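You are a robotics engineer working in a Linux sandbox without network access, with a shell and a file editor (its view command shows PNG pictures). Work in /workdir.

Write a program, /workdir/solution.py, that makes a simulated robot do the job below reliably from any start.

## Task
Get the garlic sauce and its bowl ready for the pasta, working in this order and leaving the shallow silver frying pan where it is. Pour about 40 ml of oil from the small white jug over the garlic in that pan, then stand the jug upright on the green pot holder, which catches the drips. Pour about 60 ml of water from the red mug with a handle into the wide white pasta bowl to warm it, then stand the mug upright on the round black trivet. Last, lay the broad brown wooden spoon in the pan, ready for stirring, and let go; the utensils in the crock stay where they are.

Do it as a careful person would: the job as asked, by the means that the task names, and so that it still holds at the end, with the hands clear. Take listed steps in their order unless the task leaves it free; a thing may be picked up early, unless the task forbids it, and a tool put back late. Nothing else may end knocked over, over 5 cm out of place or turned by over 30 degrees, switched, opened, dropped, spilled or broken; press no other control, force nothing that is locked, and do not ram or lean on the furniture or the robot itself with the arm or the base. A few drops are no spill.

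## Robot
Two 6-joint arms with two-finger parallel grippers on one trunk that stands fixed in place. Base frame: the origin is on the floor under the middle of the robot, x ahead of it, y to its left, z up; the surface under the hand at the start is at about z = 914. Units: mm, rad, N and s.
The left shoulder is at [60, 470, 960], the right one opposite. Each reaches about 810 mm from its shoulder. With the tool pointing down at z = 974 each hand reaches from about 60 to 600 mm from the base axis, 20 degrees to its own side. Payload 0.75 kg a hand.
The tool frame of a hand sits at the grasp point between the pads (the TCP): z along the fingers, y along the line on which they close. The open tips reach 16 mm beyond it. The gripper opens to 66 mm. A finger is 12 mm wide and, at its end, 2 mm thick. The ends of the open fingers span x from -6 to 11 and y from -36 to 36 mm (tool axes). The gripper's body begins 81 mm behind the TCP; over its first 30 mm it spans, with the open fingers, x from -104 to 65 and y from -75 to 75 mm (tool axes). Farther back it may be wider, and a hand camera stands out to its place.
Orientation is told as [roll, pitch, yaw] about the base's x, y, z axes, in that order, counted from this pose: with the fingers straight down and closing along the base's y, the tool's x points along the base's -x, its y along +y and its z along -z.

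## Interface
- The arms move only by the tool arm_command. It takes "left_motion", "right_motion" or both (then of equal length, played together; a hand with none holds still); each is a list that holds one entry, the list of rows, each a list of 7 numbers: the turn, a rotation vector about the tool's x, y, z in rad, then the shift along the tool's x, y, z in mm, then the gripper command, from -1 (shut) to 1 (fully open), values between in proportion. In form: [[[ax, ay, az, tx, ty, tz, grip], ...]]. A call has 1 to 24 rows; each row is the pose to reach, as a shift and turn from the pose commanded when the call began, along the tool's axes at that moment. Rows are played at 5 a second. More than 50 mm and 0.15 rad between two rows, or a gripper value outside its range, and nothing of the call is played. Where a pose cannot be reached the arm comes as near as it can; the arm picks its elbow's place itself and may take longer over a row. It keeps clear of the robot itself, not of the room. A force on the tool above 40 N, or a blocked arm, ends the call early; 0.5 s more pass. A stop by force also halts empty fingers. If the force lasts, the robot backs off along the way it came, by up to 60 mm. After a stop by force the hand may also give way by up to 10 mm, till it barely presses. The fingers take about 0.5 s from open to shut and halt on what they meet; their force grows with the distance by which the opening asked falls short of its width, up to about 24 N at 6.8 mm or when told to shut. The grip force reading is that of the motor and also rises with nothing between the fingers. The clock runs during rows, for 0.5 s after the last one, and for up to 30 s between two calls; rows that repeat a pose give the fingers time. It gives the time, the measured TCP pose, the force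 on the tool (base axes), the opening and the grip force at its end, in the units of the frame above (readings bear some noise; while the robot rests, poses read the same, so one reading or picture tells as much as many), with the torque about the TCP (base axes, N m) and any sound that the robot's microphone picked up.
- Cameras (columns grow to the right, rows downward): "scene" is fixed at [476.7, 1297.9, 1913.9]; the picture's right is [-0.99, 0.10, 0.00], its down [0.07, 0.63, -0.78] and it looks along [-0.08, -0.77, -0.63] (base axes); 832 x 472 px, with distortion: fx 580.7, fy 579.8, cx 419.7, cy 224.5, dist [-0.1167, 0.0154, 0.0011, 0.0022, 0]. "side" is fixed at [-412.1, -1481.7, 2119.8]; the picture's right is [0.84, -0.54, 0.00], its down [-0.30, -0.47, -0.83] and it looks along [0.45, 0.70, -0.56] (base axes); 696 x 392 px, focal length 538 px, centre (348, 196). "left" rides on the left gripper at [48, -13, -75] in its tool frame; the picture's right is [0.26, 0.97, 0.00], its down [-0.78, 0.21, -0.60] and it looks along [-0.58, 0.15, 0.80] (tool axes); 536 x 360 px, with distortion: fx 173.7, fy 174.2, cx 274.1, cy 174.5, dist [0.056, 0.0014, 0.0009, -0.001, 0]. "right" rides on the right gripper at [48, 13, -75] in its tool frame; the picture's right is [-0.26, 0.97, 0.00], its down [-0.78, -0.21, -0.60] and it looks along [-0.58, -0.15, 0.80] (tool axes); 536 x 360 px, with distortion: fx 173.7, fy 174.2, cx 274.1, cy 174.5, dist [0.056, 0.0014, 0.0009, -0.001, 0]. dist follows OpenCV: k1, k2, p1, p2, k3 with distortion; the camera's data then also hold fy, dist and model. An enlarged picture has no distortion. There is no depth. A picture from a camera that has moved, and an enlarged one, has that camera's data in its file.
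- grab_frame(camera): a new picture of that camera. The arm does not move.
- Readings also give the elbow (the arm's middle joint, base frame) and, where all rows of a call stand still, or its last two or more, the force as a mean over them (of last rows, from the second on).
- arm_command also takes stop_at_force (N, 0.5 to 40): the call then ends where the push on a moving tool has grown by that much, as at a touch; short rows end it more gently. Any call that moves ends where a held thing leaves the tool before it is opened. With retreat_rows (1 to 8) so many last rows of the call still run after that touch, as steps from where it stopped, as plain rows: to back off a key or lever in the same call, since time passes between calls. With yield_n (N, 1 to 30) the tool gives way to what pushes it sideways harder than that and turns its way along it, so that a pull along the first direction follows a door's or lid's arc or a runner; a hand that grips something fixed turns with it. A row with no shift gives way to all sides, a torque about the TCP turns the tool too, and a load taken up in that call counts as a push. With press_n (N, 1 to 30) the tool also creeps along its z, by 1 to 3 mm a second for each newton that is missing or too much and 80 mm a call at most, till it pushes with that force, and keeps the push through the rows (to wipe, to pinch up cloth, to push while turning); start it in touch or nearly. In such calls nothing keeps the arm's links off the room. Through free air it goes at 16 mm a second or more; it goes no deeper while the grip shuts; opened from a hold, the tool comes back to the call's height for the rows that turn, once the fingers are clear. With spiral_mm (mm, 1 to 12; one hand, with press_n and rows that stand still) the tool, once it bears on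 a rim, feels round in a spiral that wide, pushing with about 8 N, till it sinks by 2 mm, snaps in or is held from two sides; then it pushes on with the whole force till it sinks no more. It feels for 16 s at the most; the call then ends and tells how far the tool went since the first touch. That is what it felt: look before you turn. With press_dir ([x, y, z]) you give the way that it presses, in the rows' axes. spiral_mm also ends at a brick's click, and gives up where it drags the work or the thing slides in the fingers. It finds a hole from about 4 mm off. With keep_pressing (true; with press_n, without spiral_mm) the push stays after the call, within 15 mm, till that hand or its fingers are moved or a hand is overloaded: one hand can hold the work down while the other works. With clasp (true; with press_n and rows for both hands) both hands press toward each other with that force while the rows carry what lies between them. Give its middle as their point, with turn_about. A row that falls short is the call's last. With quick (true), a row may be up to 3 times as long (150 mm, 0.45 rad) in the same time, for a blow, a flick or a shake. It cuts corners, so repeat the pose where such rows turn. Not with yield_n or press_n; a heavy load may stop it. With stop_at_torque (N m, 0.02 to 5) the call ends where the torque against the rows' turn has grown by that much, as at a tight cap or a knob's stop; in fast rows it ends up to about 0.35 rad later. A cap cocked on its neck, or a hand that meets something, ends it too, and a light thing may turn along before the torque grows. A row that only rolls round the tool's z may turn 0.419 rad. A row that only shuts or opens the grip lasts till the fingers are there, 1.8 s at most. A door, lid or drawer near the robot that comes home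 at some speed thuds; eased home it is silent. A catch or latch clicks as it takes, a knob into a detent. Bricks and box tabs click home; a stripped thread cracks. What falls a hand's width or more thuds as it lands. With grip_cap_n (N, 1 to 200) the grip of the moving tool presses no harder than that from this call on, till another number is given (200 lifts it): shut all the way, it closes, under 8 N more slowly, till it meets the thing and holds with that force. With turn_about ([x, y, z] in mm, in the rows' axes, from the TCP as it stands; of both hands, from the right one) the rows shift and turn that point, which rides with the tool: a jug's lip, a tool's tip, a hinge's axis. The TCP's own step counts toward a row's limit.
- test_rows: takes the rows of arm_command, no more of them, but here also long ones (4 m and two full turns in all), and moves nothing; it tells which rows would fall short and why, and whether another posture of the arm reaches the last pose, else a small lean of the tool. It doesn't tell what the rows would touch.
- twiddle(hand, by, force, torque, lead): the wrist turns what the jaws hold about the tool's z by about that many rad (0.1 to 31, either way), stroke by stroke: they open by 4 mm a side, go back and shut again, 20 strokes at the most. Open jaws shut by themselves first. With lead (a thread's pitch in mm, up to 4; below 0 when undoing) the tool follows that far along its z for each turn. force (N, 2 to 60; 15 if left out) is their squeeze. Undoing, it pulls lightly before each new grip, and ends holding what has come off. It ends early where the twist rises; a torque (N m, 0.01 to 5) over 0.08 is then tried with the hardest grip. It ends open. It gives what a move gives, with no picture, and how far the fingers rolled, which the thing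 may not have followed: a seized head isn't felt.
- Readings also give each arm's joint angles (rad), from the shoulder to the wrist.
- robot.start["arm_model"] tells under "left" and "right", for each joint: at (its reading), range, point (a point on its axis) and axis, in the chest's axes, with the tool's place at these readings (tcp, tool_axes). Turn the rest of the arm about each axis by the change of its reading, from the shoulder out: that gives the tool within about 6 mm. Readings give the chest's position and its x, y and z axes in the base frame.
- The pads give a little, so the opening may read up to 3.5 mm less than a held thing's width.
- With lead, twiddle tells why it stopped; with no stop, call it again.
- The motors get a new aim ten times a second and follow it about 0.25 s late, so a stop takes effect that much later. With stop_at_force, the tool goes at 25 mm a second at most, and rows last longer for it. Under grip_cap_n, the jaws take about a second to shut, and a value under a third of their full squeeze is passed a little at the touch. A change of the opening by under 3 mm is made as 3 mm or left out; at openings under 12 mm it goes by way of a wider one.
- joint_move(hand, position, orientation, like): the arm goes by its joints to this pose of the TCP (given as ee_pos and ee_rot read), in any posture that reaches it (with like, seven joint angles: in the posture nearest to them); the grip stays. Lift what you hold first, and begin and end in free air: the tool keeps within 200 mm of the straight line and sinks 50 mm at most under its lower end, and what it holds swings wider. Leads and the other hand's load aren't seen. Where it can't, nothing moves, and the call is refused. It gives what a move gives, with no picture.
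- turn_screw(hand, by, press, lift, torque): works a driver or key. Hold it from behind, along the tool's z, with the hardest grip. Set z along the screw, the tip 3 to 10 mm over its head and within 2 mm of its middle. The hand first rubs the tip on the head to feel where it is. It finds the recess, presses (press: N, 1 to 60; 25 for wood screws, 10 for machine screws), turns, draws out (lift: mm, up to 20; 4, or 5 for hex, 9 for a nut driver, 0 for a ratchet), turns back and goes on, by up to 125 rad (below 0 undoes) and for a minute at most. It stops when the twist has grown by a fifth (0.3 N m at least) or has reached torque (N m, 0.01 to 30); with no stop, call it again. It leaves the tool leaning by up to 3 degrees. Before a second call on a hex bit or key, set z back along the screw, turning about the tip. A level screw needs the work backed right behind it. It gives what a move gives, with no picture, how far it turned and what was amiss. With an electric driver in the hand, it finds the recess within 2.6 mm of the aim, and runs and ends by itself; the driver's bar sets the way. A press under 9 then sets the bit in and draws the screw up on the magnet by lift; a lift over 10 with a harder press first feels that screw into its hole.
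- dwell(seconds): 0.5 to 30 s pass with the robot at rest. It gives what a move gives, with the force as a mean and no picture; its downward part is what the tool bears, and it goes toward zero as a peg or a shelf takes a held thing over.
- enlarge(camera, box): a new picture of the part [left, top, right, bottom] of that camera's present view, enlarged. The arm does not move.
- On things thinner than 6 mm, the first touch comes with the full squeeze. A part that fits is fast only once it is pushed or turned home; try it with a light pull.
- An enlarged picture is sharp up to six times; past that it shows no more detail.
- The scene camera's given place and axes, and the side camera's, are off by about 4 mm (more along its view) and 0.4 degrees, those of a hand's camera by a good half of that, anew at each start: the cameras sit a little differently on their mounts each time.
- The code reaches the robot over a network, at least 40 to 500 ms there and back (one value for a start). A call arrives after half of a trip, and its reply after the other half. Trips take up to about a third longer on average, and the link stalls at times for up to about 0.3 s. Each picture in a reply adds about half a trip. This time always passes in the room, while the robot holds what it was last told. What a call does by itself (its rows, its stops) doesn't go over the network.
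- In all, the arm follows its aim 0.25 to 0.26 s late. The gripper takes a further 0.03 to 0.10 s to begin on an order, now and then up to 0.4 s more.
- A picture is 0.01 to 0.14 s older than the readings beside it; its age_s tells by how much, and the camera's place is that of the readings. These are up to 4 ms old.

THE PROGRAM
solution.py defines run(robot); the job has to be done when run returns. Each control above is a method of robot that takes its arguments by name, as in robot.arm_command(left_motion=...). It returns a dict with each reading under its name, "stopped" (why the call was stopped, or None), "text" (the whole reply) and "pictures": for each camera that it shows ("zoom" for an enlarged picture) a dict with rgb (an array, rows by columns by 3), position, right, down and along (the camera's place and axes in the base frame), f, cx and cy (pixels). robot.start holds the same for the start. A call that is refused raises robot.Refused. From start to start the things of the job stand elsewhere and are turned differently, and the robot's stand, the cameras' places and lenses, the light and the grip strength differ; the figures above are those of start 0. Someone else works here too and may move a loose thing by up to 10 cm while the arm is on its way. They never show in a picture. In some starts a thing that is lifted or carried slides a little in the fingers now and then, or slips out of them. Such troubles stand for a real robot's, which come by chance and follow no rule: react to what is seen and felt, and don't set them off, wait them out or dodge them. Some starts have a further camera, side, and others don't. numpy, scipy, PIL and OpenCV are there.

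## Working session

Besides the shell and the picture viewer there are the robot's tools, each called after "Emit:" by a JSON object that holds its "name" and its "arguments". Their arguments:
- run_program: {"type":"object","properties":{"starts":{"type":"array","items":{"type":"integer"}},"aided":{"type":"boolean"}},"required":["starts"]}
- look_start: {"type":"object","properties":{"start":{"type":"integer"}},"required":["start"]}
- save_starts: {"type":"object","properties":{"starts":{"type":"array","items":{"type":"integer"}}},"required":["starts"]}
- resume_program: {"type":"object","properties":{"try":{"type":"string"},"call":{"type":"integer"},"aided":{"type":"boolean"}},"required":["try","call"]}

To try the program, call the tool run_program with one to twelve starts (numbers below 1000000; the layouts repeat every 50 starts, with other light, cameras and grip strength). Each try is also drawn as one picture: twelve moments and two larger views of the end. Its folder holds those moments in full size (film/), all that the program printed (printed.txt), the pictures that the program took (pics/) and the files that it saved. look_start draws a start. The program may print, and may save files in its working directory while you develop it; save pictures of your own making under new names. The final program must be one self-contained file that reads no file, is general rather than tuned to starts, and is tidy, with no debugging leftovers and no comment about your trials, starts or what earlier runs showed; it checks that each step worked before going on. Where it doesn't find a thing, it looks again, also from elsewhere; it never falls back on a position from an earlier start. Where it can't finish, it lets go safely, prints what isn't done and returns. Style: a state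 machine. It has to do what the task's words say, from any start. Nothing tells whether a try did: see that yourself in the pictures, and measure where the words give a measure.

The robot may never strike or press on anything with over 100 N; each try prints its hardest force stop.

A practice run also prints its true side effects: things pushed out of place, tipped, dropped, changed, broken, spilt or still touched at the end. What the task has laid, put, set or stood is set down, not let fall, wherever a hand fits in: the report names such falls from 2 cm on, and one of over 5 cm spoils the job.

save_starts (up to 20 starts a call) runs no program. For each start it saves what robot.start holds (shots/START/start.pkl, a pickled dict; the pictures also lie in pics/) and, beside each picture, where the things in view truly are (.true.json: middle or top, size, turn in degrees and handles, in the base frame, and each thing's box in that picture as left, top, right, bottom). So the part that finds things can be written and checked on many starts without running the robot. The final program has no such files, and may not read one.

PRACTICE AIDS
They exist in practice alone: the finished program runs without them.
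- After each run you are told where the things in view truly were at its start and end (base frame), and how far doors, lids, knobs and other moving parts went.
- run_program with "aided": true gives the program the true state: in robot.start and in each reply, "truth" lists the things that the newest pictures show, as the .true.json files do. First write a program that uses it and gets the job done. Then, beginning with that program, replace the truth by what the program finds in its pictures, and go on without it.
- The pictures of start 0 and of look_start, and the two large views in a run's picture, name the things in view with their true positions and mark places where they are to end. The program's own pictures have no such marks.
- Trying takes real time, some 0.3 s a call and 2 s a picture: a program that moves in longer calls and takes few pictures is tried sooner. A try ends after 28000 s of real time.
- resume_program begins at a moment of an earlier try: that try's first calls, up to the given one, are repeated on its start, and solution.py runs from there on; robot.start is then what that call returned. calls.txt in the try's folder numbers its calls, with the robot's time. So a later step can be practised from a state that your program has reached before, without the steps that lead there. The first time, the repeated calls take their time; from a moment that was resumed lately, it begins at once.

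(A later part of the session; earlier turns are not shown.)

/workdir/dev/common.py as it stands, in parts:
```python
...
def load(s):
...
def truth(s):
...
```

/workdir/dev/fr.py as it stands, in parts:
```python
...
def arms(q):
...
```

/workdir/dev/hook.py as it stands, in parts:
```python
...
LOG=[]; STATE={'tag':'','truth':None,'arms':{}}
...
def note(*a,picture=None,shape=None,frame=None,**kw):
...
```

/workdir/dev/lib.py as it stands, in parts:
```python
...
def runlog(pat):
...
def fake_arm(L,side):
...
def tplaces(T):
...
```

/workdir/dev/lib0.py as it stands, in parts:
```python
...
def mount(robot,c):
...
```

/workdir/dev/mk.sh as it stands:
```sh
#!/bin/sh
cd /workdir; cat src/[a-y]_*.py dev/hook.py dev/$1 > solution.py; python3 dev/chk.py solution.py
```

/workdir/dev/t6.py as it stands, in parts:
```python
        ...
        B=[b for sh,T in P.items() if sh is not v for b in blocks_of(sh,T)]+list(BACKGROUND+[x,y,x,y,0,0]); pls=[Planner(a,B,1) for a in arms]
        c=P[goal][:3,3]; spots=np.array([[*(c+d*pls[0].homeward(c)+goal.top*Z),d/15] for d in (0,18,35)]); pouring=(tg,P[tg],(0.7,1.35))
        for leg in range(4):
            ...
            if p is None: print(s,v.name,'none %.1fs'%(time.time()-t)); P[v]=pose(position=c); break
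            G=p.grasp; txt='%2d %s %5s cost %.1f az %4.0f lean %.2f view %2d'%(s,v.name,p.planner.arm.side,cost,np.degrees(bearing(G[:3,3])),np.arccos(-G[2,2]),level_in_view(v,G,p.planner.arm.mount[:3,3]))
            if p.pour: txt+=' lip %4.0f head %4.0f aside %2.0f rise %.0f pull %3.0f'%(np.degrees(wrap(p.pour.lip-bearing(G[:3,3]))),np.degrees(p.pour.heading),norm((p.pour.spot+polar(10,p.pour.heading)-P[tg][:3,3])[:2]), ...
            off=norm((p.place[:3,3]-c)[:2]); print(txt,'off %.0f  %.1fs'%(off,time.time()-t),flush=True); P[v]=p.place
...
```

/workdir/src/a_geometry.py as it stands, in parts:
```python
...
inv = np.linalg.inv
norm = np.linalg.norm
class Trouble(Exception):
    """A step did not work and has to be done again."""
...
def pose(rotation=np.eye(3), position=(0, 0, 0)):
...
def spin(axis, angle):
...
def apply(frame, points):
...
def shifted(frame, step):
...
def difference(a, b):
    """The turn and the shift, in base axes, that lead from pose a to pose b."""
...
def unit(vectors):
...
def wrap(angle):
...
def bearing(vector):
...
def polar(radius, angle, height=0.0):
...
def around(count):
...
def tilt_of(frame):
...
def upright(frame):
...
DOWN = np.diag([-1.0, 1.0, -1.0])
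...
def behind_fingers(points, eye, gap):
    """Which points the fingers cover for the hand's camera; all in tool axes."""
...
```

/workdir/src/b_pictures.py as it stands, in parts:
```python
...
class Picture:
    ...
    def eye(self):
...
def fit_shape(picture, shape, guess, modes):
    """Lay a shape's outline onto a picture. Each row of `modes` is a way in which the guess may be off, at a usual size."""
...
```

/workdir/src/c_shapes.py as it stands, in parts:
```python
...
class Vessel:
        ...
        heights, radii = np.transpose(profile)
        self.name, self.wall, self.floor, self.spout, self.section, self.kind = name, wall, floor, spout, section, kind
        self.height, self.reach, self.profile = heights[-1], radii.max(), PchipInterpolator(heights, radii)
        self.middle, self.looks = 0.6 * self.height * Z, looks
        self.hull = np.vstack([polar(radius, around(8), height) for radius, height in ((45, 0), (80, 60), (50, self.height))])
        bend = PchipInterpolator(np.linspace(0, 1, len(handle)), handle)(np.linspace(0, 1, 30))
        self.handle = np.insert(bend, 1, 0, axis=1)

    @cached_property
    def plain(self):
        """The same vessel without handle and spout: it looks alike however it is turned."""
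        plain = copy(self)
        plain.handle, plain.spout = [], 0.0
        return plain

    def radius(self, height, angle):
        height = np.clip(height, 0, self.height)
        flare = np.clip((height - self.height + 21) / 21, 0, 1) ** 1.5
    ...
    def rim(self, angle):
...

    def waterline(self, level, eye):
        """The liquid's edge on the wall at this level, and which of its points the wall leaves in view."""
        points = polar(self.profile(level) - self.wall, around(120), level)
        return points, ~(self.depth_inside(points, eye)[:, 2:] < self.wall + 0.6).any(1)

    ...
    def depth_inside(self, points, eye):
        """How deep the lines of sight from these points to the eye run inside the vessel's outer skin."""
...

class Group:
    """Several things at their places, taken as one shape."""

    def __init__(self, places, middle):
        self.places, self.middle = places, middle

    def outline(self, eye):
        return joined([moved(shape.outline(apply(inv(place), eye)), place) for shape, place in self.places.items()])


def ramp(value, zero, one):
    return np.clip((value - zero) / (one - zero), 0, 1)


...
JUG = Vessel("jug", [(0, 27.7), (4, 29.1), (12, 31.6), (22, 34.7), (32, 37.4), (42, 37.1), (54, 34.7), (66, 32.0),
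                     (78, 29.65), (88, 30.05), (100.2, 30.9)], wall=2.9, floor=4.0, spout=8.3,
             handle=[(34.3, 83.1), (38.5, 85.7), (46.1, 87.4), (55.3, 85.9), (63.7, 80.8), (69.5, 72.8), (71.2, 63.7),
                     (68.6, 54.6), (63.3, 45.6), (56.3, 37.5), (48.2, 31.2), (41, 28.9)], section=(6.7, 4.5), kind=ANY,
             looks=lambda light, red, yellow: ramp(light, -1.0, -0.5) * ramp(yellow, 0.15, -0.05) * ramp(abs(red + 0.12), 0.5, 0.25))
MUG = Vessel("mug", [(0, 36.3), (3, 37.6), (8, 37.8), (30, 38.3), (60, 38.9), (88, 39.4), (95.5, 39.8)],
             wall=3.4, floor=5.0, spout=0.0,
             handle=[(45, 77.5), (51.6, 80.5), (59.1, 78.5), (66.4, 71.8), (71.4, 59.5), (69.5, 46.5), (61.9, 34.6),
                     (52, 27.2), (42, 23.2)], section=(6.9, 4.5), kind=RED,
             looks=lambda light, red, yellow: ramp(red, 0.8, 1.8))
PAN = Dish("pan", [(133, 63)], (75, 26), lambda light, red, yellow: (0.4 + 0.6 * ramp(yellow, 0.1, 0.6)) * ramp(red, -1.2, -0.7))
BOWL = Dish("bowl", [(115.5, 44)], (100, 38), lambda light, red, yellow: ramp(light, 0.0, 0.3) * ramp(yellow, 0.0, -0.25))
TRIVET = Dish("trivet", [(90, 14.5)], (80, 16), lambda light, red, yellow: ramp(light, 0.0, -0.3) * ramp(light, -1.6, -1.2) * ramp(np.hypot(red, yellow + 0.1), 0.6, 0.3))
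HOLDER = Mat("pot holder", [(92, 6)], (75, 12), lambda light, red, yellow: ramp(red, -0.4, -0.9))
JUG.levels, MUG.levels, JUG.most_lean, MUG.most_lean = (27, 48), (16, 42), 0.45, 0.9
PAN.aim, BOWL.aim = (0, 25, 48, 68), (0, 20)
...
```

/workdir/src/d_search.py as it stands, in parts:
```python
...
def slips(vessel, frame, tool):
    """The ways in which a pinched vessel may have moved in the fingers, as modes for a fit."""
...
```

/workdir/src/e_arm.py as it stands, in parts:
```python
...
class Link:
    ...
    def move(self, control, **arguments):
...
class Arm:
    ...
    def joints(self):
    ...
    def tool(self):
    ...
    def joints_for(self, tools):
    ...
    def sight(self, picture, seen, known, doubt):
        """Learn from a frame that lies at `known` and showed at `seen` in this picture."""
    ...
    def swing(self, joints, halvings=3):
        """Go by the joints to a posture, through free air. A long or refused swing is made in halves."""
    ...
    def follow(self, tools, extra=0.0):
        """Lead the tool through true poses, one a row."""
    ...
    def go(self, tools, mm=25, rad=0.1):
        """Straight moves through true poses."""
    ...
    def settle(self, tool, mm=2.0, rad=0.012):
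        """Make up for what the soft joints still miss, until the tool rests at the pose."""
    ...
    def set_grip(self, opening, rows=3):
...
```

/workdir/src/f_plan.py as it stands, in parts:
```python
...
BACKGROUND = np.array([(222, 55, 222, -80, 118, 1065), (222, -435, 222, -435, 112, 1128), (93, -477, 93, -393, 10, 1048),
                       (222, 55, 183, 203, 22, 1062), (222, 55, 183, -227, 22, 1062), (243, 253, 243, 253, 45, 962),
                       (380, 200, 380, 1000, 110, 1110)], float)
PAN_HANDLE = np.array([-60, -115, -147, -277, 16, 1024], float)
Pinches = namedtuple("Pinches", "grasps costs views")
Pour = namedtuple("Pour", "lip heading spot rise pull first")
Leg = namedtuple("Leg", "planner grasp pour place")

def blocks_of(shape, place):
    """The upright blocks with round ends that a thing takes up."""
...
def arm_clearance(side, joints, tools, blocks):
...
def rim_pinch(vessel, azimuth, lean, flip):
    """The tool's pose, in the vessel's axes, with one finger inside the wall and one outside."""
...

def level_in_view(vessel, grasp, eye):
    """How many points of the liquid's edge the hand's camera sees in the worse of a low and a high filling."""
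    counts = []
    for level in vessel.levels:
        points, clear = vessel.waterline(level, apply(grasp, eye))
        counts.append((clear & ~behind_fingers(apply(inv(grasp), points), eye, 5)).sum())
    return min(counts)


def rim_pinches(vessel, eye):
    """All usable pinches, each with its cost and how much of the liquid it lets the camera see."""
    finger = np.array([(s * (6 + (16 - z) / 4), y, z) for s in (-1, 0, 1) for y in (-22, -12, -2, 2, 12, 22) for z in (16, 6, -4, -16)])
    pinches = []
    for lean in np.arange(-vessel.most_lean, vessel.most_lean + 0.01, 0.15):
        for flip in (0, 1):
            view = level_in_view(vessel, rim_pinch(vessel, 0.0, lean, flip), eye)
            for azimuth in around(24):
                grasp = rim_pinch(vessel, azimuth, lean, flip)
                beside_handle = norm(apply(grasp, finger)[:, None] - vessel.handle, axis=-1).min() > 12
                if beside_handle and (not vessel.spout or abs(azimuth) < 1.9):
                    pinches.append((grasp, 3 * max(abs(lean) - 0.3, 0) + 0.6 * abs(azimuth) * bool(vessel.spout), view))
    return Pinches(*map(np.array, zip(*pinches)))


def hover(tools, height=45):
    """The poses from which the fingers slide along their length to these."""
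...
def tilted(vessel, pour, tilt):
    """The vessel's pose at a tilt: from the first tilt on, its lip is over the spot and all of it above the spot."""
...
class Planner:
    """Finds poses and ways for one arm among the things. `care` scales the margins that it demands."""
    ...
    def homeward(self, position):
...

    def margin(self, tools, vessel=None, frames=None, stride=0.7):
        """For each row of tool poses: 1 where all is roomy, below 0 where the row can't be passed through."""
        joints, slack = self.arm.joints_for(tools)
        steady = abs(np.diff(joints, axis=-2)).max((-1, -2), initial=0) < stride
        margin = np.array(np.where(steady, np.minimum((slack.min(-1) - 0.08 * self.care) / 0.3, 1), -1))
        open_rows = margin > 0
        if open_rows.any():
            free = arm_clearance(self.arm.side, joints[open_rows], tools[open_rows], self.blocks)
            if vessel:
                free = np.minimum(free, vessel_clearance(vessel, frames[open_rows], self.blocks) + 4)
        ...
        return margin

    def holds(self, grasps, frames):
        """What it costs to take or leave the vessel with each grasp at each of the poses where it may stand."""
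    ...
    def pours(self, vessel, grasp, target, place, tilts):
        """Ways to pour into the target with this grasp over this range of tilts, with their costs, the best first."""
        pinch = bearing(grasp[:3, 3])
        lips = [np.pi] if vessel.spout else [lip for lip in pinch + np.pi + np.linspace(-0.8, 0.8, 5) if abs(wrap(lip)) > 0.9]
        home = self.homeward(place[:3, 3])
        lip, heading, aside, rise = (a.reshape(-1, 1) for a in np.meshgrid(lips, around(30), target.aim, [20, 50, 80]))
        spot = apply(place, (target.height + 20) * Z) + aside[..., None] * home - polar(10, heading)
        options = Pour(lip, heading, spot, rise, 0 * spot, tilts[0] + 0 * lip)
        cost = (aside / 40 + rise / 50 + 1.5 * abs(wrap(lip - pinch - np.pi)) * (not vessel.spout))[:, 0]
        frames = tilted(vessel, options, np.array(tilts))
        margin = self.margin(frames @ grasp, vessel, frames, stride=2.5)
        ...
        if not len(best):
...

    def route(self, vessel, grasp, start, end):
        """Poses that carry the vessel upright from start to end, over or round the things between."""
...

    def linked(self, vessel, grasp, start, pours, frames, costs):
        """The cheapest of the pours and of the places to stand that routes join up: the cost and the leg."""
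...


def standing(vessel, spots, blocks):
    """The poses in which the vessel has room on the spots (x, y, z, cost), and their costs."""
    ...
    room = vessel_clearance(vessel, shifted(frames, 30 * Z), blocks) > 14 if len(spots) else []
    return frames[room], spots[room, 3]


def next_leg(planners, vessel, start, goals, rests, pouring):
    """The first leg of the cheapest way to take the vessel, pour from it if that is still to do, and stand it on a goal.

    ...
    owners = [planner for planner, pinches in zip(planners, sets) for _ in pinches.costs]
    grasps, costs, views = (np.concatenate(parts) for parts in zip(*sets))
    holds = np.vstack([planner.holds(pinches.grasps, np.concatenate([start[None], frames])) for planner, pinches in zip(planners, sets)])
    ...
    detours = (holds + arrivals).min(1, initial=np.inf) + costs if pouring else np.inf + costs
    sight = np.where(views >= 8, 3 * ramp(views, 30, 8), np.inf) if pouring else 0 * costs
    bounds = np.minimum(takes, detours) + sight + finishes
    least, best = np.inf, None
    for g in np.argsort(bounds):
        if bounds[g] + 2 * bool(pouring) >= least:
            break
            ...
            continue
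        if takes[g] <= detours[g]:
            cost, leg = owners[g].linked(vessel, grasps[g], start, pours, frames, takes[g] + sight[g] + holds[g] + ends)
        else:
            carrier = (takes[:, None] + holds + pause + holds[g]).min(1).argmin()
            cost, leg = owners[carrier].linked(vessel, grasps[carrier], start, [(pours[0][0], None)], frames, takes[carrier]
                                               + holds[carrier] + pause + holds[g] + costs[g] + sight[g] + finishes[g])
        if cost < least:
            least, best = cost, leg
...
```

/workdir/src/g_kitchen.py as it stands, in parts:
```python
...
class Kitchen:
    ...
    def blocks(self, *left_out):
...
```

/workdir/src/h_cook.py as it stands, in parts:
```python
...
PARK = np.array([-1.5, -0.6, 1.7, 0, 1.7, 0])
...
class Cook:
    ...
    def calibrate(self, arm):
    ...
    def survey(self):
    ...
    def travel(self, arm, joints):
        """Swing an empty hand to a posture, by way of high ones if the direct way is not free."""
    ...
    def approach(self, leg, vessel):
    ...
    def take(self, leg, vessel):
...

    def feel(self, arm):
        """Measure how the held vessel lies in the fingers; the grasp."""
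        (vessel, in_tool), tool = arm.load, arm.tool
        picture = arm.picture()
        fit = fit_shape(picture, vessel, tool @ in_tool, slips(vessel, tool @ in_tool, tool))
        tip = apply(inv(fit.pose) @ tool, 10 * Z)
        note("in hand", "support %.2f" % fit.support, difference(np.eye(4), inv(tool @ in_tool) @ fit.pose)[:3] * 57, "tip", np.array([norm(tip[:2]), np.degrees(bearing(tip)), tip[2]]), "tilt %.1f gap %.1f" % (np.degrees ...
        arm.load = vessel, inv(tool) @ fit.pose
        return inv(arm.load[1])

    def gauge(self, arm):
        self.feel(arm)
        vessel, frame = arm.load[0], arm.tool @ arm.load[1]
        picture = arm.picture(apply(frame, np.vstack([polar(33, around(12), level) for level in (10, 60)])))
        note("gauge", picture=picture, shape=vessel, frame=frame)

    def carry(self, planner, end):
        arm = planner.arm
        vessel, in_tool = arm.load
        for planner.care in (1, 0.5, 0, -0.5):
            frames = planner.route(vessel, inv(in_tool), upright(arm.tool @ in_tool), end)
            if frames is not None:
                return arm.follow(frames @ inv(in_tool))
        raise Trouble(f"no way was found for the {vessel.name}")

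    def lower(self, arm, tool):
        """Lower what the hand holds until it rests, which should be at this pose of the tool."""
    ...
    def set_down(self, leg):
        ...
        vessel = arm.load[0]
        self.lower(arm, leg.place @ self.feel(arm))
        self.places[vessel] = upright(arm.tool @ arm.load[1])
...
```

```bash
cd /workdir; export OMP_NUM_THREADS=1; python3 - <<'E'
p='src/c_shapes.py'; s=open(p).read()
a=s.index("    def waterline("); b=s.index("    @cached_property\n    def cells")
s=s[:a]+'''    def inner_wall(self, height, angle):
        return polar(self.radius(height, angle) - self.wall, angle, height)

    def open_to(self, points, eye):
        """Which points of the inner wall the eye sees through the mouth."""
        flat = points.reshape(-1, 3)
        facing = (unit(flat * [1, 1, 0]) * unit(flat - eye)).sum(1) > 0.1
        return (facing & ~(self.depth_inside(flat, eye)[:, 2:] < self.wall + 1).any(1)).reshape(points.shape[:-1])

'''+s[b:]
s=s.replace("JUG.levels, MUG.levels, JUG.most_lean, MUG.most_lean = (27, 48), (16, 42), 0.45, 0.9","JUG.most_lean, MUG.most_lean = 0.45, 0.9\nPAN.lead, BOWL.lead = 0, 20")
a=s.index("class Group:"); b=s.index("def ramp(")
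s=s[:a]+s[b:]
open(p,'w').write(s)
p='src/f_plan.py'; s=open(p).read()
a=s.index("def level_in_view("); b=s.index("def rim_pinches(")
s=s[:a]+'''def lips_for(vessel, grasp, eye):
    """The places on the rim to pour over with this grasp, and their costs: the camera has to see the wall under them."""
    away = bearing(grasp[:3, 3]) + np.pi
    lips = np.array([np.pi]) if vessel.spout else away + np.linspace(-0.8, 0.8, 5)
    points = vessel.inner_wall(vessel.height - np.arange(12, 40, 8)[:, None, None], lips[:, None] + np.linspace(-0.7, 0.7, 9))
    view = (vessel.open_to(points, apply(grasp, eye)) & ~behind_fingers(apply(inv(grasp), points), eye, 5)).mean((0, 2))
    usable = (view > 0.2) & (abs(wrap(lips)) > 0.9)
    return lips[usable], (4 * ramp(view, 0.55, 0.2) + 1.2 * abs(wrap(lips - away)) * (not vessel.spout))[usable]


'''+s[b:]
s=s.replace("""each with its cost and how much of the liquid it lets the camera see.""","""each with its cost and the further cost of pouring with it.""")
s=s.replace("            view = level_in_view(vessel, rim_pinch(vessel, 0.0, lean, flip), eye)\n","")
s=s.replace("""                    pinches.append((grasp, 3 * max(abs(lean) - 0.3, 0) + 0.6 * abs(azimuth) * bool(vessel.spout), view))""",
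"""                    cost = 3 * max(abs(lean) - 0.3, 0) + 0.6 * abs(azimuth) * bool(vessel.spout)
                    pinches.append((grasp, cost, lips_for(vessel, grasp, eye)[1].min(initial=np.inf)))""")
s=s.replace('"grasps costs views"','"grasps costs sights"')
s=s.replace("""        pinch = bearing(grasp[:3, 3])
        lips = [np.pi] if vessel.spout else [lip for lip in pinch + np.pi + np.linspace(-0.8, 0.8, 5) if abs(wrap(lip)) > 0.9]
        home = self.homeward(place[:3, 3])
        lip, heading, aside, rise = (a.reshape(-1, 1) for a in np.meshgrid(lips, around(30), target.aim, [20, 50, 80]))
        spot = apply(place, (target.height + 20) * Z) + aside[..., None] * home - polar(10, heading)
        options = Pour(lip, heading, spot, rise, 0 * spot, tilts[0] + 0 * lip)
        cost = (aside / 40 + rise / 50 + 1.5 * abs(wrap(lip - pinch - np.pi)) * (not vessel.spout))[:, 0]
""","""        (lips, sights), home = lips_for(vessel, grasp, self.arm.mount[:3, 3]), self.homeward(place[:3, 3])
        if not len(lips):
            return []
        k, heading, aside, rise = (a.reshape(-1, 1) for a in np.meshgrid(range(len(lips)), around(30), target.aim, [20, 50, 80]))
        spot = apply(place, (target.height + 20) * Z) + aside[..., None] * home + polar(target.lead, heading)
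        options = Pour(lips[k], heading, spot, rise, 0 * spot, tilts[0] + 0 * heading)
        cost = (aside / 40 + rise / 50 + sights[k])[:, 0]
""")
s=s.replace("grasps, costs, views = (","grasps, costs, sights = (")
s=s.replace("""    sight = np.where(views >= 8, 3 * ramp(views, 30, 8), np.inf) if pouring else 0 * costs
    bounds = np.minimum(takes, detours) + sight + finishes
""","""    bounds = np.minimum(takes, detours) + finishes
    sights = sights if pouring else 0 * costs
""")
s=s.replace("""    for g in np.argsort(bounds):
        if bounds[g] + 2 * bool(pouring) >= least:""","""    for g in np.argsort(bounds + sights):
        if bounds[g] + sights[g] + 1.5 * bool(pouring) >= least:""")
s=s.replace("takes[g] + sight[g] + holds[g]","takes[g] + holds[g]").replace("costs[g] + sight[g] + finishes[g]","costs[g] + finishes[g]")
s=s.replace("""        steady = abs(np.diff""","""        slack = np.minimum(slack, joints[..., 2] - 0.62 - 0.1 * self.care)    # a straight elbow reads false forces
        steady = abs(np.diff""")
s=s.replace("""    def margin(self, tools, vessel=None""","""    def margin(self, tools, vessel=None""")
open(p,'w').write(s)
p='dev/t6.py'; s=open(p).read()
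s=s.replace("view %2d'","sight %.1f'").replace("level_in_view(v,G,p.planner.arm.mount[:3,3])","lips_for(v,G,p.planner.arm.mount[:3,3])[1].min(initial=9)").replace("+polar(10,p.pour.heading)","-polar(tg.lead,p.pour.heading)").replace("(0.7,1.35)","(0.87,1.38)")
open(p,'w').write(s)
E
(python3 dev/t6.py `seq 0 19` > /tmp/o0.txt &  python3 dev/t6.py `seq 20 39` > /tmp/o1.txt; wait); cat /tmp/o0.txt /tmp/o1.txt | grep jug; cat /tmp/o0.txt /tmp/o1.txt | grep mug | awk '$5>4 || /none/'
```

```text
 0 jug  left cost 13.4 az  -54 lean 0.00 sight 2.8 off 232  2.1s
 0 jug right cost 8.8 az   85 lean 0.45 sight 0.6 lip   95 head  -48 aside  0 rise 20 pull  70 off 232  2.0s
 0 jug  left cost 0.5 az  -54 lean 0.00 sight 2.8 off 0  0.5s
 1 jug  left cost 6.9 az  -51 lean 0.15 sight 3.1 lip -129 head   84 aside 48 rise 20 pull 210 off 0  0.5s
2 jug none 0.6s
 3 jug  left cost 7.5 az  -51 lean 0.15 sight 3.1 lip -129 head   96 aside 68 rise 20 pull 210 off 0  0.5s
 4 jug  left cost 7.1 az  -51 lean 0.15 sight 3.1 lip -129 head   96 aside 25 rise 20 pull 210 off 0  0.5s
 5 jug  left cost 7.7 az  -51 lean 0.15 sight 3.1 lip -129 head   96 aside 68 rise 20 pull 210 off 0  0.5s
 6 jug  left cost 7.5 az  -51 lean 0.15 sight 3.1 lip -129 head   96 aside 68 rise 20 pull 210 off 0  0.5s
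 7 jug  left cost 7.5 az  -51 lean 0.15 sight 3.1 lip -129 head   96 aside 68 rise 20 pull 210 off 0  0.5s
 8 jug  left cost 6.7 az  -51 lean 0.15 sight 3.1 lip -129 head   96 aside 25 rise 20 pull 210 off 0  0.5s
 9 jug  left cost 5.6 az  -69 lean 0.15 sight 1.5 lip -111 head  108 aside 48 rise 20 pull 210 off 0  0.8s
10 jug  left cost 8.0 az  -51 lean 0.15 sight 3.1 lip -129 head   84 aside 48 rise 20 pull 210 off 0  0.6s
11 jug  left cost 6.7 az  -51 lean 0.15 sight 3.1 lip -129 head   96 aside 25 rise 20 pull 210 off 0  0.6s
12 jug  left cost 7.4 az  -51 lean 0.15 sight 3.1 lip -129 head   96 aside 68 rise 20 pull 210 off 0  0.5s
13 jug  left cost 6.7 az  -51 lean 0.15 sight 3.1 lip -129 head   96 aside 25 rise 20 pull 210 off 0  0.6s
14 jug  left cost 7.5 az  -51 lean 0.15 sight 3.1 lip -129 head   96 aside 68 rise 20 pull 210 off 0  0.5s
15 jug  left cost 7.5 az  -51 lean 0.15 sight 3.1 lip -129 head   96 aside 68 rise 20 pull 210 off 0  0.5s
16 jug  left cost 13.4 az  -54 lean 0.00 sight 2.8 off 240  1.6s
16 jug right cost 8.8 az   85 lean 0.45 sight 0.6 lip   95 head  -48 aside  0 rise 20 pull  70 off 240  1.9s
16 jug  left cost 0.5 az  -54 lean 0.00 sight 2.8 off 0  0.5s
17 jug  left cost 6.9 az  -51 lean 0.15 sight 3.1 lip -129 head   84 aside 48 rise 20 pull 210 off 0  0.6s
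18 jug  left cost 7.6 az  -51 lean 0.15 sight 3.1 lip -129 head   96 aside 68 rise 20 pull 210 off 0  0.5s
19 jug  left cost 7.5 az  -51 lean 0.15 sight 3.1 lip -129 head   96 aside 68 rise 20 pull 210 off 0  0.5s
20 jug  left cost 6.7 az  -51 lean 0.15 sight 3.1 lip -129 head   96 aside 25 rise 20 pull 210 off 0  0.8s
21 jug  left cost 7.4 az  -51 lean 0.15 sight 3.1 lip -129 head   96 aside 68 rise 20 pull 210 off 0  0.5s
22 jug  left cost 6.7 az  -51 lean 0.15 sight 3.1 lip -129 head   96 aside 25 rise 20 pull 210 off 0  0.6s
23 jug  left cost 7.5 az  -51 lean 0.15 sight 3.1 lip -129 head   96 aside 68 rise 20 pull 210 off 0  0.5s
24 jug right cost 10.0 az   55 lean 0.45 sight 1.2 lip  125 head  108 aside  0 rise 20 pull   0 off 182  1.3s
24 jug  left cost 1.1 az  -50 lean 0.45 sight 9.0 off 0  0.3s
25 jug  left cost 14.3 az   50 lean 0.45 sight 9.0 off 240  1.3s
25 jug right cost 8.4 az   55 lean 0.45 sight 0.0 lip  125 head  108 aside  0 rise 20 pull   0 off 240  1.3s
25 jug  left cost 1.1 az   50 lean 0.45 sight 9.0 off 0  0.4s
26 jug  left cost 13.5 az  -54 lean 0.00 sight 2.8 off 240  1.7s
26 jug right cost 8.8 az   85 lean 0.45 sight 0.6 lip   95 head  -48 aside  0 rise 20 pull  70 off 240  2.2s
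26 jug  left cost 0.5 az  -54 lean 0.00 sight 2.8 off 0  0.5s
27 jug  left cost 7.5 az  -51 lean 0.15 sight 3.1 lip -129 head   96 aside 68 rise 20 pull 210 off 0  0.5s
28 jug  left cost 7.5 az  -51 lean 0.15 sight 3.1 lip -129 head   96 aside 68 rise 20 pull 210 off 0  0.5s
29 jug  left cost 13.0 az  -54 lean 0.30 sight 2.5 off 0  1.6s
29 jug  left cost 7.5 az  -51 lean 0.15 sight 3.1 lip -129 head   96 aside 68 rise 20 pull 210 off 0  0.5s
30 jug  left cost 21.1 az   55 lean 0.45 sight 9.0 off 240  0.9s
30 jug right cost 13.8 az  -55 lean 0.45 sight 0.0 lip -125 head -108 aside 25 rise 20 pull 210 off 240  0.9s
30 jug  left cost 2.3 az   55 lean 0.45 sight 9.0 off 0  0.3s
31 jug  left cost 5.6 az  -69 lean 0.15 sight 1.5 lip -111 head  108 aside 48 rise 20 pull 210 off 0  0.7s
32 jug  left cost 8.4 az  -51 lean 0.15 sight 3.1 lip -129 head   96 aside 68 rise 20 pull 210 off 0  0.5s
33 jug  left cost 13.8 az  -54 lean 0.15 sight 2.2 off 240  1.7s
33 jug right cost 8.5 az  -55 lean 0.45 sight 0.0 lip -125 head  -84 aside  0 rise 20 pull  70 off 240  1.7s
33 jug  left cost 0.5 az   54 lean 0.30 sight 9.0 off 0  0.5s
34 jug  left cost 7.4 az  -51 lean 0.15 sight 3.1 lip -129 head   96 aside 68 rise 20 pull 210 off 0  0.5s
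35 jug  left cost 6.9 az  -51 lean 0.15 sight 3.1 lip -129 head   84 aside 48 rise 20 pull 210 off 0  0.5s
36 jug  left cost 7.5 az  -51 lean 0.15 sight 3.1 lip -129 head   96 aside 68 rise 20 pull 210 off 0  0.5s
37 jug  left cost 6.7 az  -51 lean 0.15 sight 3.1 lip -129 head   96 aside 25 rise 20 pull 210 off 0  0.6s
38 jug  left cost 7.5 az  -51 lean 0.15 sight 3.1 lip -129 head   96 aside 68 rise 20 pull 210 off 0  0.5s
39 jug none 1.3s
2 mug none 1.5s
24 mug  left cost 8.9 az   72 lean 0.90 sight 3.8 lip -134 head  -24 aside  0 rise 20 pull   0 off 0  0.4s
30 mug none 2.0s
34 mug  left cost 7.3 az -102 lean 0.75 sight 3.8 lip -134 head  -60 aside  0 rise 20 pull   0 off 0  2.2s
```

```bash
cd /workdir; export OMP_NUM_THREADS=1; cat > dev/t20.py <<'E'
from lib import *
L=runlog('010_start52'); arms=[fake_arm(L,s) for s in ('left','right')]
for a in arms: a.errors[:]=0
s=int(sys.argv[1]); P=tplaces(truth(s)); x,y=P[PAN][:2,3]; v=JUG
B=[b for sh,T in P.items() if sh is not v for b in blocks_of(sh,T)]+list(BACKGROUND+[x,y,x,y,0,0]); a=arms[0]
print(P[PAN][:3,3],P[JUG][:3,3],np.degrees(bearing(P[JUG][:3,0])))
ps=a.pinches(v)
for g,c,si in zip(*ps):
    if si>3.2: continue
    out=[]
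    for care in (1,0):
        pl=Planner(a,B,care); tk=pl.holds([g],P[v][None])[0,0]; po=pl.pours(v,g,PAN,P[PAN],(.87,1.38))
        out.append('take %.1f pour %s'%(tk,'-' if not po else '%.1f head %.0f'%(po[0][0]-si,np.degrees(po[0][1].heading))))
    e=apply(g,a.mount[:3,3]); 
    print('az %4.0f lean %.2f cam az %4.0f r %.0f z %.0f sight %.1f'%(np.degrees(bearing(g[:3,3])),np.arccos(-g[2,2]),np.degrees(bearing(e)),norm(e[:2]),e[2]-100,si),out)
E
python3 dev/t20.py 1
```

```text
[ 427. -103.  914.] [315.09 149.78 914.  ] -6.000000000000001
az -100 lean 0.45 cam az -111 r 42 z 77 sight 2.5 ['take 1.2 pour -', 'take 0.8 pour -']
az  -85 lean 0.45 cam az  -96 r 42 z 77 sight 0.6 ['take 0.6 pour -', 'take 0.2 pour -']
az  -70 lean 0.45 cam az  -81 r 42 z 77 sight 0.0 ['take 0.3 pour -', 'take 0.0 pour -']
az  -55 lean 0.45 cam az  -66 r 42 z 77 sight 0.0 ['take 0.0 pour -', 'take 0.0 pour -']
az  -70 lean 0.45 cam az   19 r 72 z 36 sight 2.8 ['take 0.0 pour -', 'take 0.0 pour -']
az  -55 lean 0.45 cam az   34 r 72 z 36 sight 1.8 ['take 0.0 pour -', 'take 0.0 pour -']
az  -84 lean 0.30 cam az -110 r 49 z 73 sight 2.2 ['take 0.0 pour -', 'take 0.0 pour -']
az  -69 lean 0.30 cam az  -95 r 49 z 73 sight 0.6 ['take 0.0 pour -', 'take 0.0 pour -']
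az  -54 lean 0.30 cam az  -80 r 49 z 73 sight 1.2 ['take 0.0 pour -', 'take 0.0 pour -']
az  -54 lean 0.30 cam az   32 r 65 z 45 sight 2.5 ['take 0.0 pour -', 'take 0.0 pour -']
az  -69 lean 0.15 cam az -105 r 57 z 66 sight 1.5 ['take 0.0 pour -', 'take 0.0 pour 4.2 head 96']
az  -54 lean 0.15 cam az  -90 r 57 z 66 sight 2.2 ['take 0.0 pour -', 'take 0.0 pour -']
az  -69 lean 0.00 cam az -112 r 66 z 56 sight 3.1 ['take 0.0 pour 3.7 head 96', 'take 0.0 pour 3.0 head 96']
az  -54 lean 0.00 cam az  -97 r 66 z 56 sight 2.8 ['take 0.0 pour 3.9 head 96', 'take 0.0 pour 3.1 head 96']
az  -51 lean 0.15 cam az -113 r 67 z 51 sight 3.1 ['take 0.0 pour 3.2 head 84', 'take 0.0 pour 2.6 head 84']
az   54 lean 0.30 cam az  107 r 31 z 73 sight 1.8 ['take 0.7 pour -', 'take 0.3 pour -']
az   69 lean 0.30 cam az  122 r 31 z 73 sight 2.5 ['take 0.6 pour -', 'take 0.2 pour -']
az   55 lean 0.45 cam az   91 r 21 z 77 sight 0.0 ['take inf pour -', 'take inf pour -']
az   70 lean 0.45 cam az  106 r 21 z 77 sight 0.0 ['take inf pour -', 'take 1.3 pour -']
az   85 lean 0.45 cam az  121 r 21 z 77 sight 0.9 ['take 1.3 pour -', 'take 0.9 pour -']
az  100 lean 0.45 cam az  136 r 21 z 77 sight 2.5 ['take 0.8 pour -', 'take 0.4 pour -']
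az  115 lean 0.45 cam az  151 r 21 z 77 sight 3.1 ['take 0.3 pour -', 'take 0.0 pour -']
```

```bash
cd /workdir; export OMP_NUM_THREADS=1; cat > dev/t21.py <<'E'
from lib import *
L=runlog('010_start52'); a=fake_arm(L,'left'); a.errors[:]=0
s=int(sys.argv[1]); P=tplaces(truth(s)); x,y=P[PAN][:2,3]; v=JUG
B=np.array([b for sh,T in P.items() if sh is not v for b in blocks_of(sh,T)]+list(BACKGROUND+[x,y,x,y,0,0]))
pl=Planner(a,B); home=pl.homeward(P[PAN][:3,3])
for az,lean,flip in ((-60,-.45,0),(-60,-.3,0),(60,.45,1)):
  g=rim_pinch(v,np.radians(az),lean,flip); print(az,lean,flip)
  for head in range(48,190,12):
    po=Pour(np.pi,np.radians(head),apply(P[PAN],83*Z)+48*home,20,0*home,.87)
    fr=tilted(v,po,np.array([.87,1.0,1.2,1.38])); T=fr@g; j,sl=a.joints_for(T)
    print(head,'elbow',j[:,2],'bend',j[:,4],'j4',j[:,3],'j6',j[:,5],'clr',arm_clearance('left',j,T,B).round())
E
python3 dev/t21.py 1
```

```text
-60 -0.45 0
48 elbow [0.2 0.2 0.2 0.2] bend [2.08 2.03 1.97 1.92] j4 [0.58 0.7  0.89 1.07] j6 [-0.69 -0.71 -0.75 -0.78] clr [80. 74. 49. 34.]
60 elbow [0.2 0.2 0.2 0.2] bend [1.98 1.92 1.82 1.76] j4 [0.57 0.68 0.86 1.03] j6 [-0.51 -0.54 -0.6  -0.67] clr [80. 74. 52. 40.]
72 elbow [0.2 0.2 0.2 0.2] bend [1.88 1.8  1.68 1.59] j4 [0.54 0.64 0.81 0.97] j6 [-0.33 -0.37 -0.45 -0.54] clr [80. 74. 58. 50.]
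84 elbow [0.2  0.2  0.2  0.76] bend [1.79 1.69 1.54 1.25] j4 [0.49 0.58 0.73 0.93] j6 [-0.15 -0.2  -0.29 -0.62] clr [80. 74. 61. 60.]
96 elbow [0.2  0.2  0.59 0.98] bend [1.71 1.6  1.26 1.  ] j4 [0.43 0.5  0.64 0.88] j6 [ 0.03 -0.02 -0.24 -0.54] clr [80. 74. 61. 60.]
108 elbow [0.2  0.2  0.76 1.1 ] bend [1.64 1.51 1.06 0.77] j4 [0.35 0.39 0.53 0.78] j6 [ 0.22  0.17 -0.06 -0.36] clr [80. 74. 61. 60.]
120 elbow [0.2  0.2  0.85 1.17] bend [1.58 1.45 0.91 0.59] j4 [0.26 0.27 0.36 0.56] j6 [ 0.41  0.37  0.19 -0.06] clr [80. 74. 61. 60.]
132 elbow [0.2  0.2  0.88 1.19] bend [1.54 1.41 0.84 0.48] j4 [0.15 0.13 0.13 0.16] j6 [0.61 0.59 0.51 0.44] clr [80. 74. 61. 60.]
144 elbow [0.2  0.2  0.85 1.15] bend [1.53 1.39 0.85 0.52] j4 [ 0.04 -0.01 -0.12 -0.31] j6 [0.81 0.8  0.84 1.  ] clr [80. 74. 61. 60.]
156 elbow [0.2  0.2  0.76 1.06] bend [1.53 1.41 0.95 0.67] j4 [-0.07 -0.15 -0.33 -0.62] j6 [1.01 1.02 1.14 1.39] clr [80. 74. 61. 60.]
168 elbow [0.2  0.2  0.57 0.91] bend [1.55 1.45 1.12 0.89] j4 [-0.18 -0.29 -0.49 -0.77] j6 [1.21 1.23 1.36 1.6 ] clr [80. 74. 61. 60.]
180 elbow [0.2  0.2  0.2  0.64] bend [1.59 1.51 1.39 1.14] j4 [-0.28 -0.4  -0.6  -0.84] j6 [1.41 1.42 1.47 1.7 ] clr [73. 74. 61. 60.]
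-60 -0.3 0
48 elbow [0.2 0.2 0.2 0.2] bend [1.97 1.93 1.86 1.82] j4 [0.68 0.81 1.   1.17] j6 [-0.67 -0.69 -0.74 -0.78] clr [80. 69. 46. 33.]
60 elbow [0.2 0.2 0.2 0.2] bend [1.86 1.79 1.7  1.64] j4 [0.65 0.77 0.95 1.12] j6 [-0.5  -0.54 -0.61 -0.68] clr [80. 71. 51. 42.]
72 elbow [0.2  0.2  0.35 0.76] bend [1.75 1.67 1.5  1.32] j4 [0.6  0.7  0.88 1.09] j6 [-0.33 -0.38 -0.53 -0.82] clr [80. 73. 59. 54.]
84 elbow [0.2  0.2  0.74 1.01] bend [1.65 1.55 1.2  1.06] j4 [0.52 0.61 0.83 1.09] j6 [-0.16 -0.21 -0.52 -0.81] clr [80. 73. 61. 56.]
96 elbow [0.2  0.2  0.92 1.17] bend [1.56 1.44 0.97 0.8 ] j4 [0.42 0.5  0.75 1.07] j6 [ 0.03 -0.02 -0.38 -0.73] clr [80. 73. 61. 56.]
108 elbow [0.2  0.43 1.02 1.27] bend [1.49 1.25 0.78 0.55] j4 [0.31 0.37 0.6  0.98] j6 [ 0.23  0.14 -0.16 -0.57] clr [80. 73. 61. 56.]
120 elbow [0.2  0.52 1.06 1.31] bend [1.44 1.14 0.64 0.34] j4 [0.18 0.21 0.34 0.67] j6 [ 0.43  0.37  0.19 -0.17] clr [80. 73. 61. 56.]
132 elbow [0.2  0.51 1.06 1.3 ] bend [1.42 1.11 0.6  0.27] j4 [ 0.05  0.02 -0.02 -0.15] j6 [0.64 0.63 0.64 0.74] clr [80. 73. 61. 56.]
144 elbow [0.2  0.39 1.   1.24] bend [1.42 1.19 0.68 0.42] j4 [-0.09 -0.16 -0.36 -0.77] j6 [0.86 0.88 1.06 1.44] clr [80. 73. 61. 56.]
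156 elbow [0.2  0.2  0.88 1.13] bend [1.45 1.33 0.84 0.65] j4 [-0.23 -0.31 -0.58 -0.96] j6 [1.06 1.09 1.36 1.71] clr [80. 73. 61. 56.]
168 elbow [0.2  0.2  0.66 0.94] bend [1.5  1.4  1.06 0.9 ] j4 [-0.35 -0.46 -0.71 -1.02] j6 [1.26 1.29 1.53 1.81] clr [80. 73. 61. 56.]
180 elbow [0.2  0.2  0.2  0.63] bend [1.57 1.49 1.38 1.17] j4 [-0.45 -0.57 -0.77 -1.03] j6 [1.45 1.48 1.54 1.81] clr [70. 73. 61. 56.]
60 0.45 1
48 elbow [0.2 0.2 0.2 0.2] bend [1.68 1.63 1.56 1.51] j4 [0.41 0.54 0.75 0.93] j6 [-1.68 -1.69 -1.72 -1.74] clr [80. 67. 40. 26.]
60 elbow [0.2  0.2  0.2  0.42] bend [1.62 1.55 1.44 1.29] j4 [0.32 0.45 0.65 0.86] j6 [-1.49 -1.51 -1.55 -1.69] clr [80. 73. 50. 41.]
72 elbow [0.2  0.2  0.42 0.81] bend [1.57 1.47 1.23 0.99] j4 [0.23 0.34 0.54 0.81] j6 [-1.3  -1.31 -1.42 -1.66] clr [80. 74. 61. 58.]
84 elbow [0.2  0.2  0.69 1.  ] bend [1.54 1.42 1.01 0.76] j4 [0.12 0.21 0.41 0.7 ] j6 [-1.1  -1.11 -1.25 -1.5 ] clr [80. 74. 61. 60.]
96 elbow [0.2  0.2  0.81 1.12] bend [1.52 1.4  0.88 0.58] j4 [0.01 0.07 0.22 0.47] j6 [-0.9  -0.9  -0.98 -1.19] clr [75. 74. 61. 60.]
108 elbow [0.2  0.2  0.87 1.18] bend [1.53 1.4  0.84 0.48] j4 [-0.1  -0.07 -0.02  0.06] j6 [-0.7  -0.68 -0.66 -0.69] clr [67. 68. 61. 60.]
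120 elbow [0.2  0.2  0.87 1.19] bend [1.56 1.43 0.87 0.53] j4 [-0.21 -0.21 -0.27 -0.41] j6 [-0.5  -0.47 -0.32 -0.14] clr [62. 63. 61. 60.]
132 elbow [0.2  0.2  0.81 1.14] bend [1.61 1.48 0.99 0.68] j4 [-0.31 -0.34 -0.46 -0.7 ] j6 [-0.3  -0.26 -0.04  0.25] clr [59. 61. 61. 60.]
144 elbow [0.2  0.2  0.68 1.04] bend [1.68 1.56 1.16 0.9 ] j4 [-0.4  -0.45 -0.6  -0.84] j6 [-0.11 -0.06  0.17  0.47] clr [59. 61. 61. 60.]
156 elbow [0.2  0.2  0.39 0.87] bend [1.76 1.65 1.41 1.14] j4 [-0.47 -0.55 -0.69 -0.91] j6 [0.07 0.12 0.28 0.59] clr [61. 64. 61. 60.]
168 elbow [0.2  0.2  0.2  0.57] bend [1.84 1.75 1.62 1.41] j4 [-0.52 -0.62 -0.78 -0.95] j6 [0.25 0.3  0.39 0.63] clr [67. 70. 61. 60.]
180 elbow [0.2 0.2 0.2 0.2] bend [1.94 1.86 1.76 1.69] j4 [-0.56 -0.67 -0.84 -1.  ] j6 [0.43 0.47 0.54 0.61] clr [75. 74. 61. 60.]
```

```bash
cd /workdir; export OMP_NUM_THREADS=1; python3 - <<'E'
p='src/f_plan.py'; s=open(p).read()
a=s.index("    def linked("); b=s.index("def standing(")
s=s[:a]+'''    def linked(self, vessel, grasp, start, pours, stands):
        """The cheapest of the pours and of the stands that routes join up: the cost and the leg."""
        costs = stands.costs + self.holds([grasp], stands.frames)[0]
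        for pour_cost, pour in pours[:9:3]:
            middle = start if pour is None else tilted(vessel, pour, 0.0)
            if pour is None or self.route(vessel, grasp, start, middle) is not None:
                turns = abs(wrap(bearing(stands.frames[:, :3, 0]) - bearing(middle[:3, 0])))
                for k in np.argsort(costs + 0.15 * turns)[:4]:
                    if costs[k] < np.inf and self.route(vessel, grasp, middle, stands.frames[k]) is not None:
                        return pour_cost + costs[k], Leg(self, grasp, pour, stands.frames[k], stands)
        return np.inf, None


'''+s[b:]
s=s.replace('"planner grasp pour place")','"planner grasp pour place stands")\nStands = namedtuple("Stands", "frames costs")')
s=s.replace("    return frames[room], spots[room, 3]","    return Stands(frames[room], spots[room, 3])")
a=s.index("        if takes[g] <= detours[g]:"); b=s.index("        if cost < least:")
s=s[:a]+'''        if takes[g] <= detours[g]:
            cost, leg = owners[g].linked(vessel, grasps[g], start, pours, Stands(frames, takes[g] + ends))
        else:
            carrier = (takes[:, None] + holds + pause + holds[g]).min(1).argmin()
            onward = takes[carrier] + pause + holds[g] + costs[g] + finishes[g]
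            cost, leg = owners[carrier].linked(vessel, grasps[carrier], start, [(pours[0][0], None)], Stands(frames, onward))
'''+s[b:]
s=s.replace("usable = (view > 0.2)","usable = (view > 0.1)").replace("4 * ramp(view, 0.55, 0.2)","4 * ramp(view, 0.55, 0.1)")
open(p,'w').write(s)
p='src/h_cook.py'; s=open(p).read()
a=s.index("    def feel("); b=s.index("    def carry(")
s=s[:a]+'''    def feel(self, arm):
        """Measure how the held vessel lies in the fingers; the picture."""
        (vessel, in_tool), tool = arm.load, arm.tool
        frame, points = tool @ in_tool, apply(tool @ in_tool, vessel.hull)
        picture = arm.picture(np.vstack([apply(frame, vessel.rim(around(12))), apply(frame, polar(38, around(12), 35))]))
        fit = fit_shape(picture, vessel, frame, slips(vessel, frame, tool))
        fit = fit_shape(picture, vessel, fit.pose, slips(vessel, fit.pose, tool) / 2)
        tip = apply(inv(fit.pose) @ tool, 10 * Z)
        note("in hand", "support %.2f" % fit.support, difference(np.eye(4), inv(frame) @ fit.pose)[:3] * 57, "tip", np.array([norm(tip[:2]), np.degrees(bearing(tip)), tip[2]]), "tilt %.1f gap %.1f" % (np.degrees(tilt_of(fit.pose)), arm.gap), picture=picture, shape=vessel, frame=fit.pose)
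        arm.load = vessel, inv(tool) @ fit.pose
        return picture

    def refit(self, leg, pouring):
        """Plan the rest of a leg anew, with the grasp as it really is."""
        planner = leg.planner
        vessel, in_tool = planner.arm.load
        start, grasp = upright(planner.arm.tool @ in_tool), inv(in_tool)
        for planner.care in (1, 0.5, 0, -0.5):
            pours = planner.pours(vessel, grasp, *pouring) if pouring else [(0, None)]
            cost, new_leg = planner.linked(vessel, grasp, start, pours, leg.stands)
            note("refit", planner.care, len(pours), cost)
            if new_leg:
                return new_leg
        raise Trouble(f"no way was found for the {vessel.name}")

'''+s[b:]
s=s.replace("        self.lower(arm, leg.place @ self.feel(arm))","        self.feel(arm)\n        self.lower(arm, leg.place @ inv(arm.load[1]))")
open(p,'w').write(s)
E
cat > dev/e12.py <<'E'
def top_views(c,a,pl,v):
    P=c.places[v]; base=a.tool
    for k in range(8):
        R=spin(Z,(0,.5,-.5,1,-1,1.6,-1.6,3.1)[k]+bearing(base[:3,0])-np.pi)@DOWN@spin(Y,.12)
        tools=np.array([pose(R,P[:3,3]+(v.height+140)*Z+R[:,1]*[1,1,0]*s*42-R@a.mount[:3,3]) for s in (1,-1)])
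        if pl.margin(np.concatenate([base[None],tools])[None],stride=2.5)[0]>0: break
    else: return note('no top view')
    a.set_grip(66)
    for t in tools:
        a.go(t); a.settle(t); p=a.picture(apply(P,np.vstack([polar(44,around(12),h) for h in (30,100)]))); note('top',picture=p,shape=v,frame=P)
def run2(robot):
    c=Cook(robot); c.arms['right'].swing(PARK); a=c.arms['left']; c.calibrate(a)
    c.survey(); P=c.places
    for v,tg,goal in ((JUG,PAN,HOLDER),(MUG,BOWL,TRIVET)):
        STATE['tag']=v.name
        pl=Planner(a,c.kitchen.blocks(v)); g=P[goal][:3,3]; spots=np.array([[*(g+d*pl.homeward(g)+goal.top*Z),d/15] for d in (0,18,35)]); pouring=(tg,P[tg],(0.92,1.38))
        cost,leg=next_leg([pl],v,P[v],spots,[],pouring); note(v.name,cost,'az',np.degrees(bearing(leg.grasp[:3,3])),'lean',np.arccos(-leg.grasp[2,2]),'head',np.degrees(leg.pour.heading),leg.pour.rise,leg.pour.pull)
        c.approach(leg,v); top_views(c,a,pl,v); a.go(hover(P[v]@leg.grasp,80)); c.take(leg,v)
        a.go(shifted(a.tool,20*Z),mm=5); c.feel(a); leg=c.refit(leg,pouring); pour=leg.pour
        c.carry(pl,tilted(v,pour,0.)); c.feel(a); G=inv(a.load[1]); a.picture(); t0=0
        for deg in ((52,55,57,58.5,60,61.5,63,64.5,66,69) if v is JUG else (52,55,58,60,62,64,66,73)):
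            t=np.radians(deg); a.follow(tilted(v,pour,np.r_[np.arange(t0+.07,t-.03,.07),t-.02,t-.01,t,t])@G); t0=t
            up0=(a.tool@inv(G))[2,:3]; c.feel(a); LOG[-1]['gauge']=up0; note('TILT',deg,np.degrees(np.arccos(up0[2])))
            if deg==52: p=a.picture(); note('wide',picture=p)
        for s in (1,2,3):
            c.link.move('dwell',seconds=s); c.feel(a); LOG[-1]['gauge']=(a.tool@inv(G))[2,:3]
        a.follow(tilted(v,pour,np.r_[t-.04,t-.08,t-.08,t-.08])@G); c.feel(a); LOG[-1]['gauge']=(a.tool@inv(G))[2,:3]
        a.follow(tilted(v,pour,np.linspace(t-.08,0,18))@G); c.feel(a); leg=c.refit(leg,None)
        c.set_down(leg); top_views(c,a,pl,v)
    c.travel(a,PARK)
E
dev/mk.sh e12.py; sed -i 's/(0.87,1.38)/(0.92,1.38)/' dev/t6.py; python3 dev/t6.py 1 9 8 14 22 3
```

```text
 1 jug  left cost 6.2 az  -51 lean 0.15 sight 2.4 lip -129 head   84 aside 48 rise 20 pull 210 off 0  1.0s
 1 mug  left cost 1.3 az  -97 lean 0.30 sight 0.0 lip -180 head  -36 aside  0 rise 20 pull   0 off 0  1.7s
 9 jug  left cost 5.0 az  -55 lean 0.45 sight 0.0 lip -125 head  168 aside 68 rise 20 pull 210 off 0  0.8s
 9 mug  left cost 1.3 az   98 lean 0.30 sight 0.0 lip -180 head -108 aside  0 rise 20 pull   0 off 0  1.1s
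 8 jug  left cost 5.7 az  -51 lean 0.15 sight 2.4 lip -129 head   96 aside 25 rise 20 pull 210 off 0  0.6s
 8 mug  left cost 2.1 az   53 lean 0.45 sight 0.0 lip -180 head  108 aside  0 rise 20 pull   0 off 0  0.9s
14 jug  left cost 6.7 az  -51 lean 0.15 sight 2.4 lip -129 head   96 aside 68 rise 20 pull 210 off 0  0.6s
14 mug  left cost 2.1 az -127 lean 0.45 sight 0.0 lip -180 head  132 aside  0 rise 20 pull   0 off 0  0.8s
22 jug  left cost 5.7 az  -51 lean 0.15 sight 2.4 lip -129 head   96 aside 25 rise 20 pull 210 off 0  0.7s
22 mug  left cost 1.8 az -127 lean 0.45 sight 0.0 lip -180 head  132 aside  0 rise 20 pull   0 off 0  0.9s
 3 jug  left cost 6.7 az  -51 lean 0.15 sight 2.4 lip -129 head   96 aside 68 rise 20 pull 210 off 0  0.6s
 3 mug  left cost 1.8 az   53 lean 0.45 sight 0.0 lip -180 head  144 aside  0 rise 20 pull   0 off 0  0.8s
```

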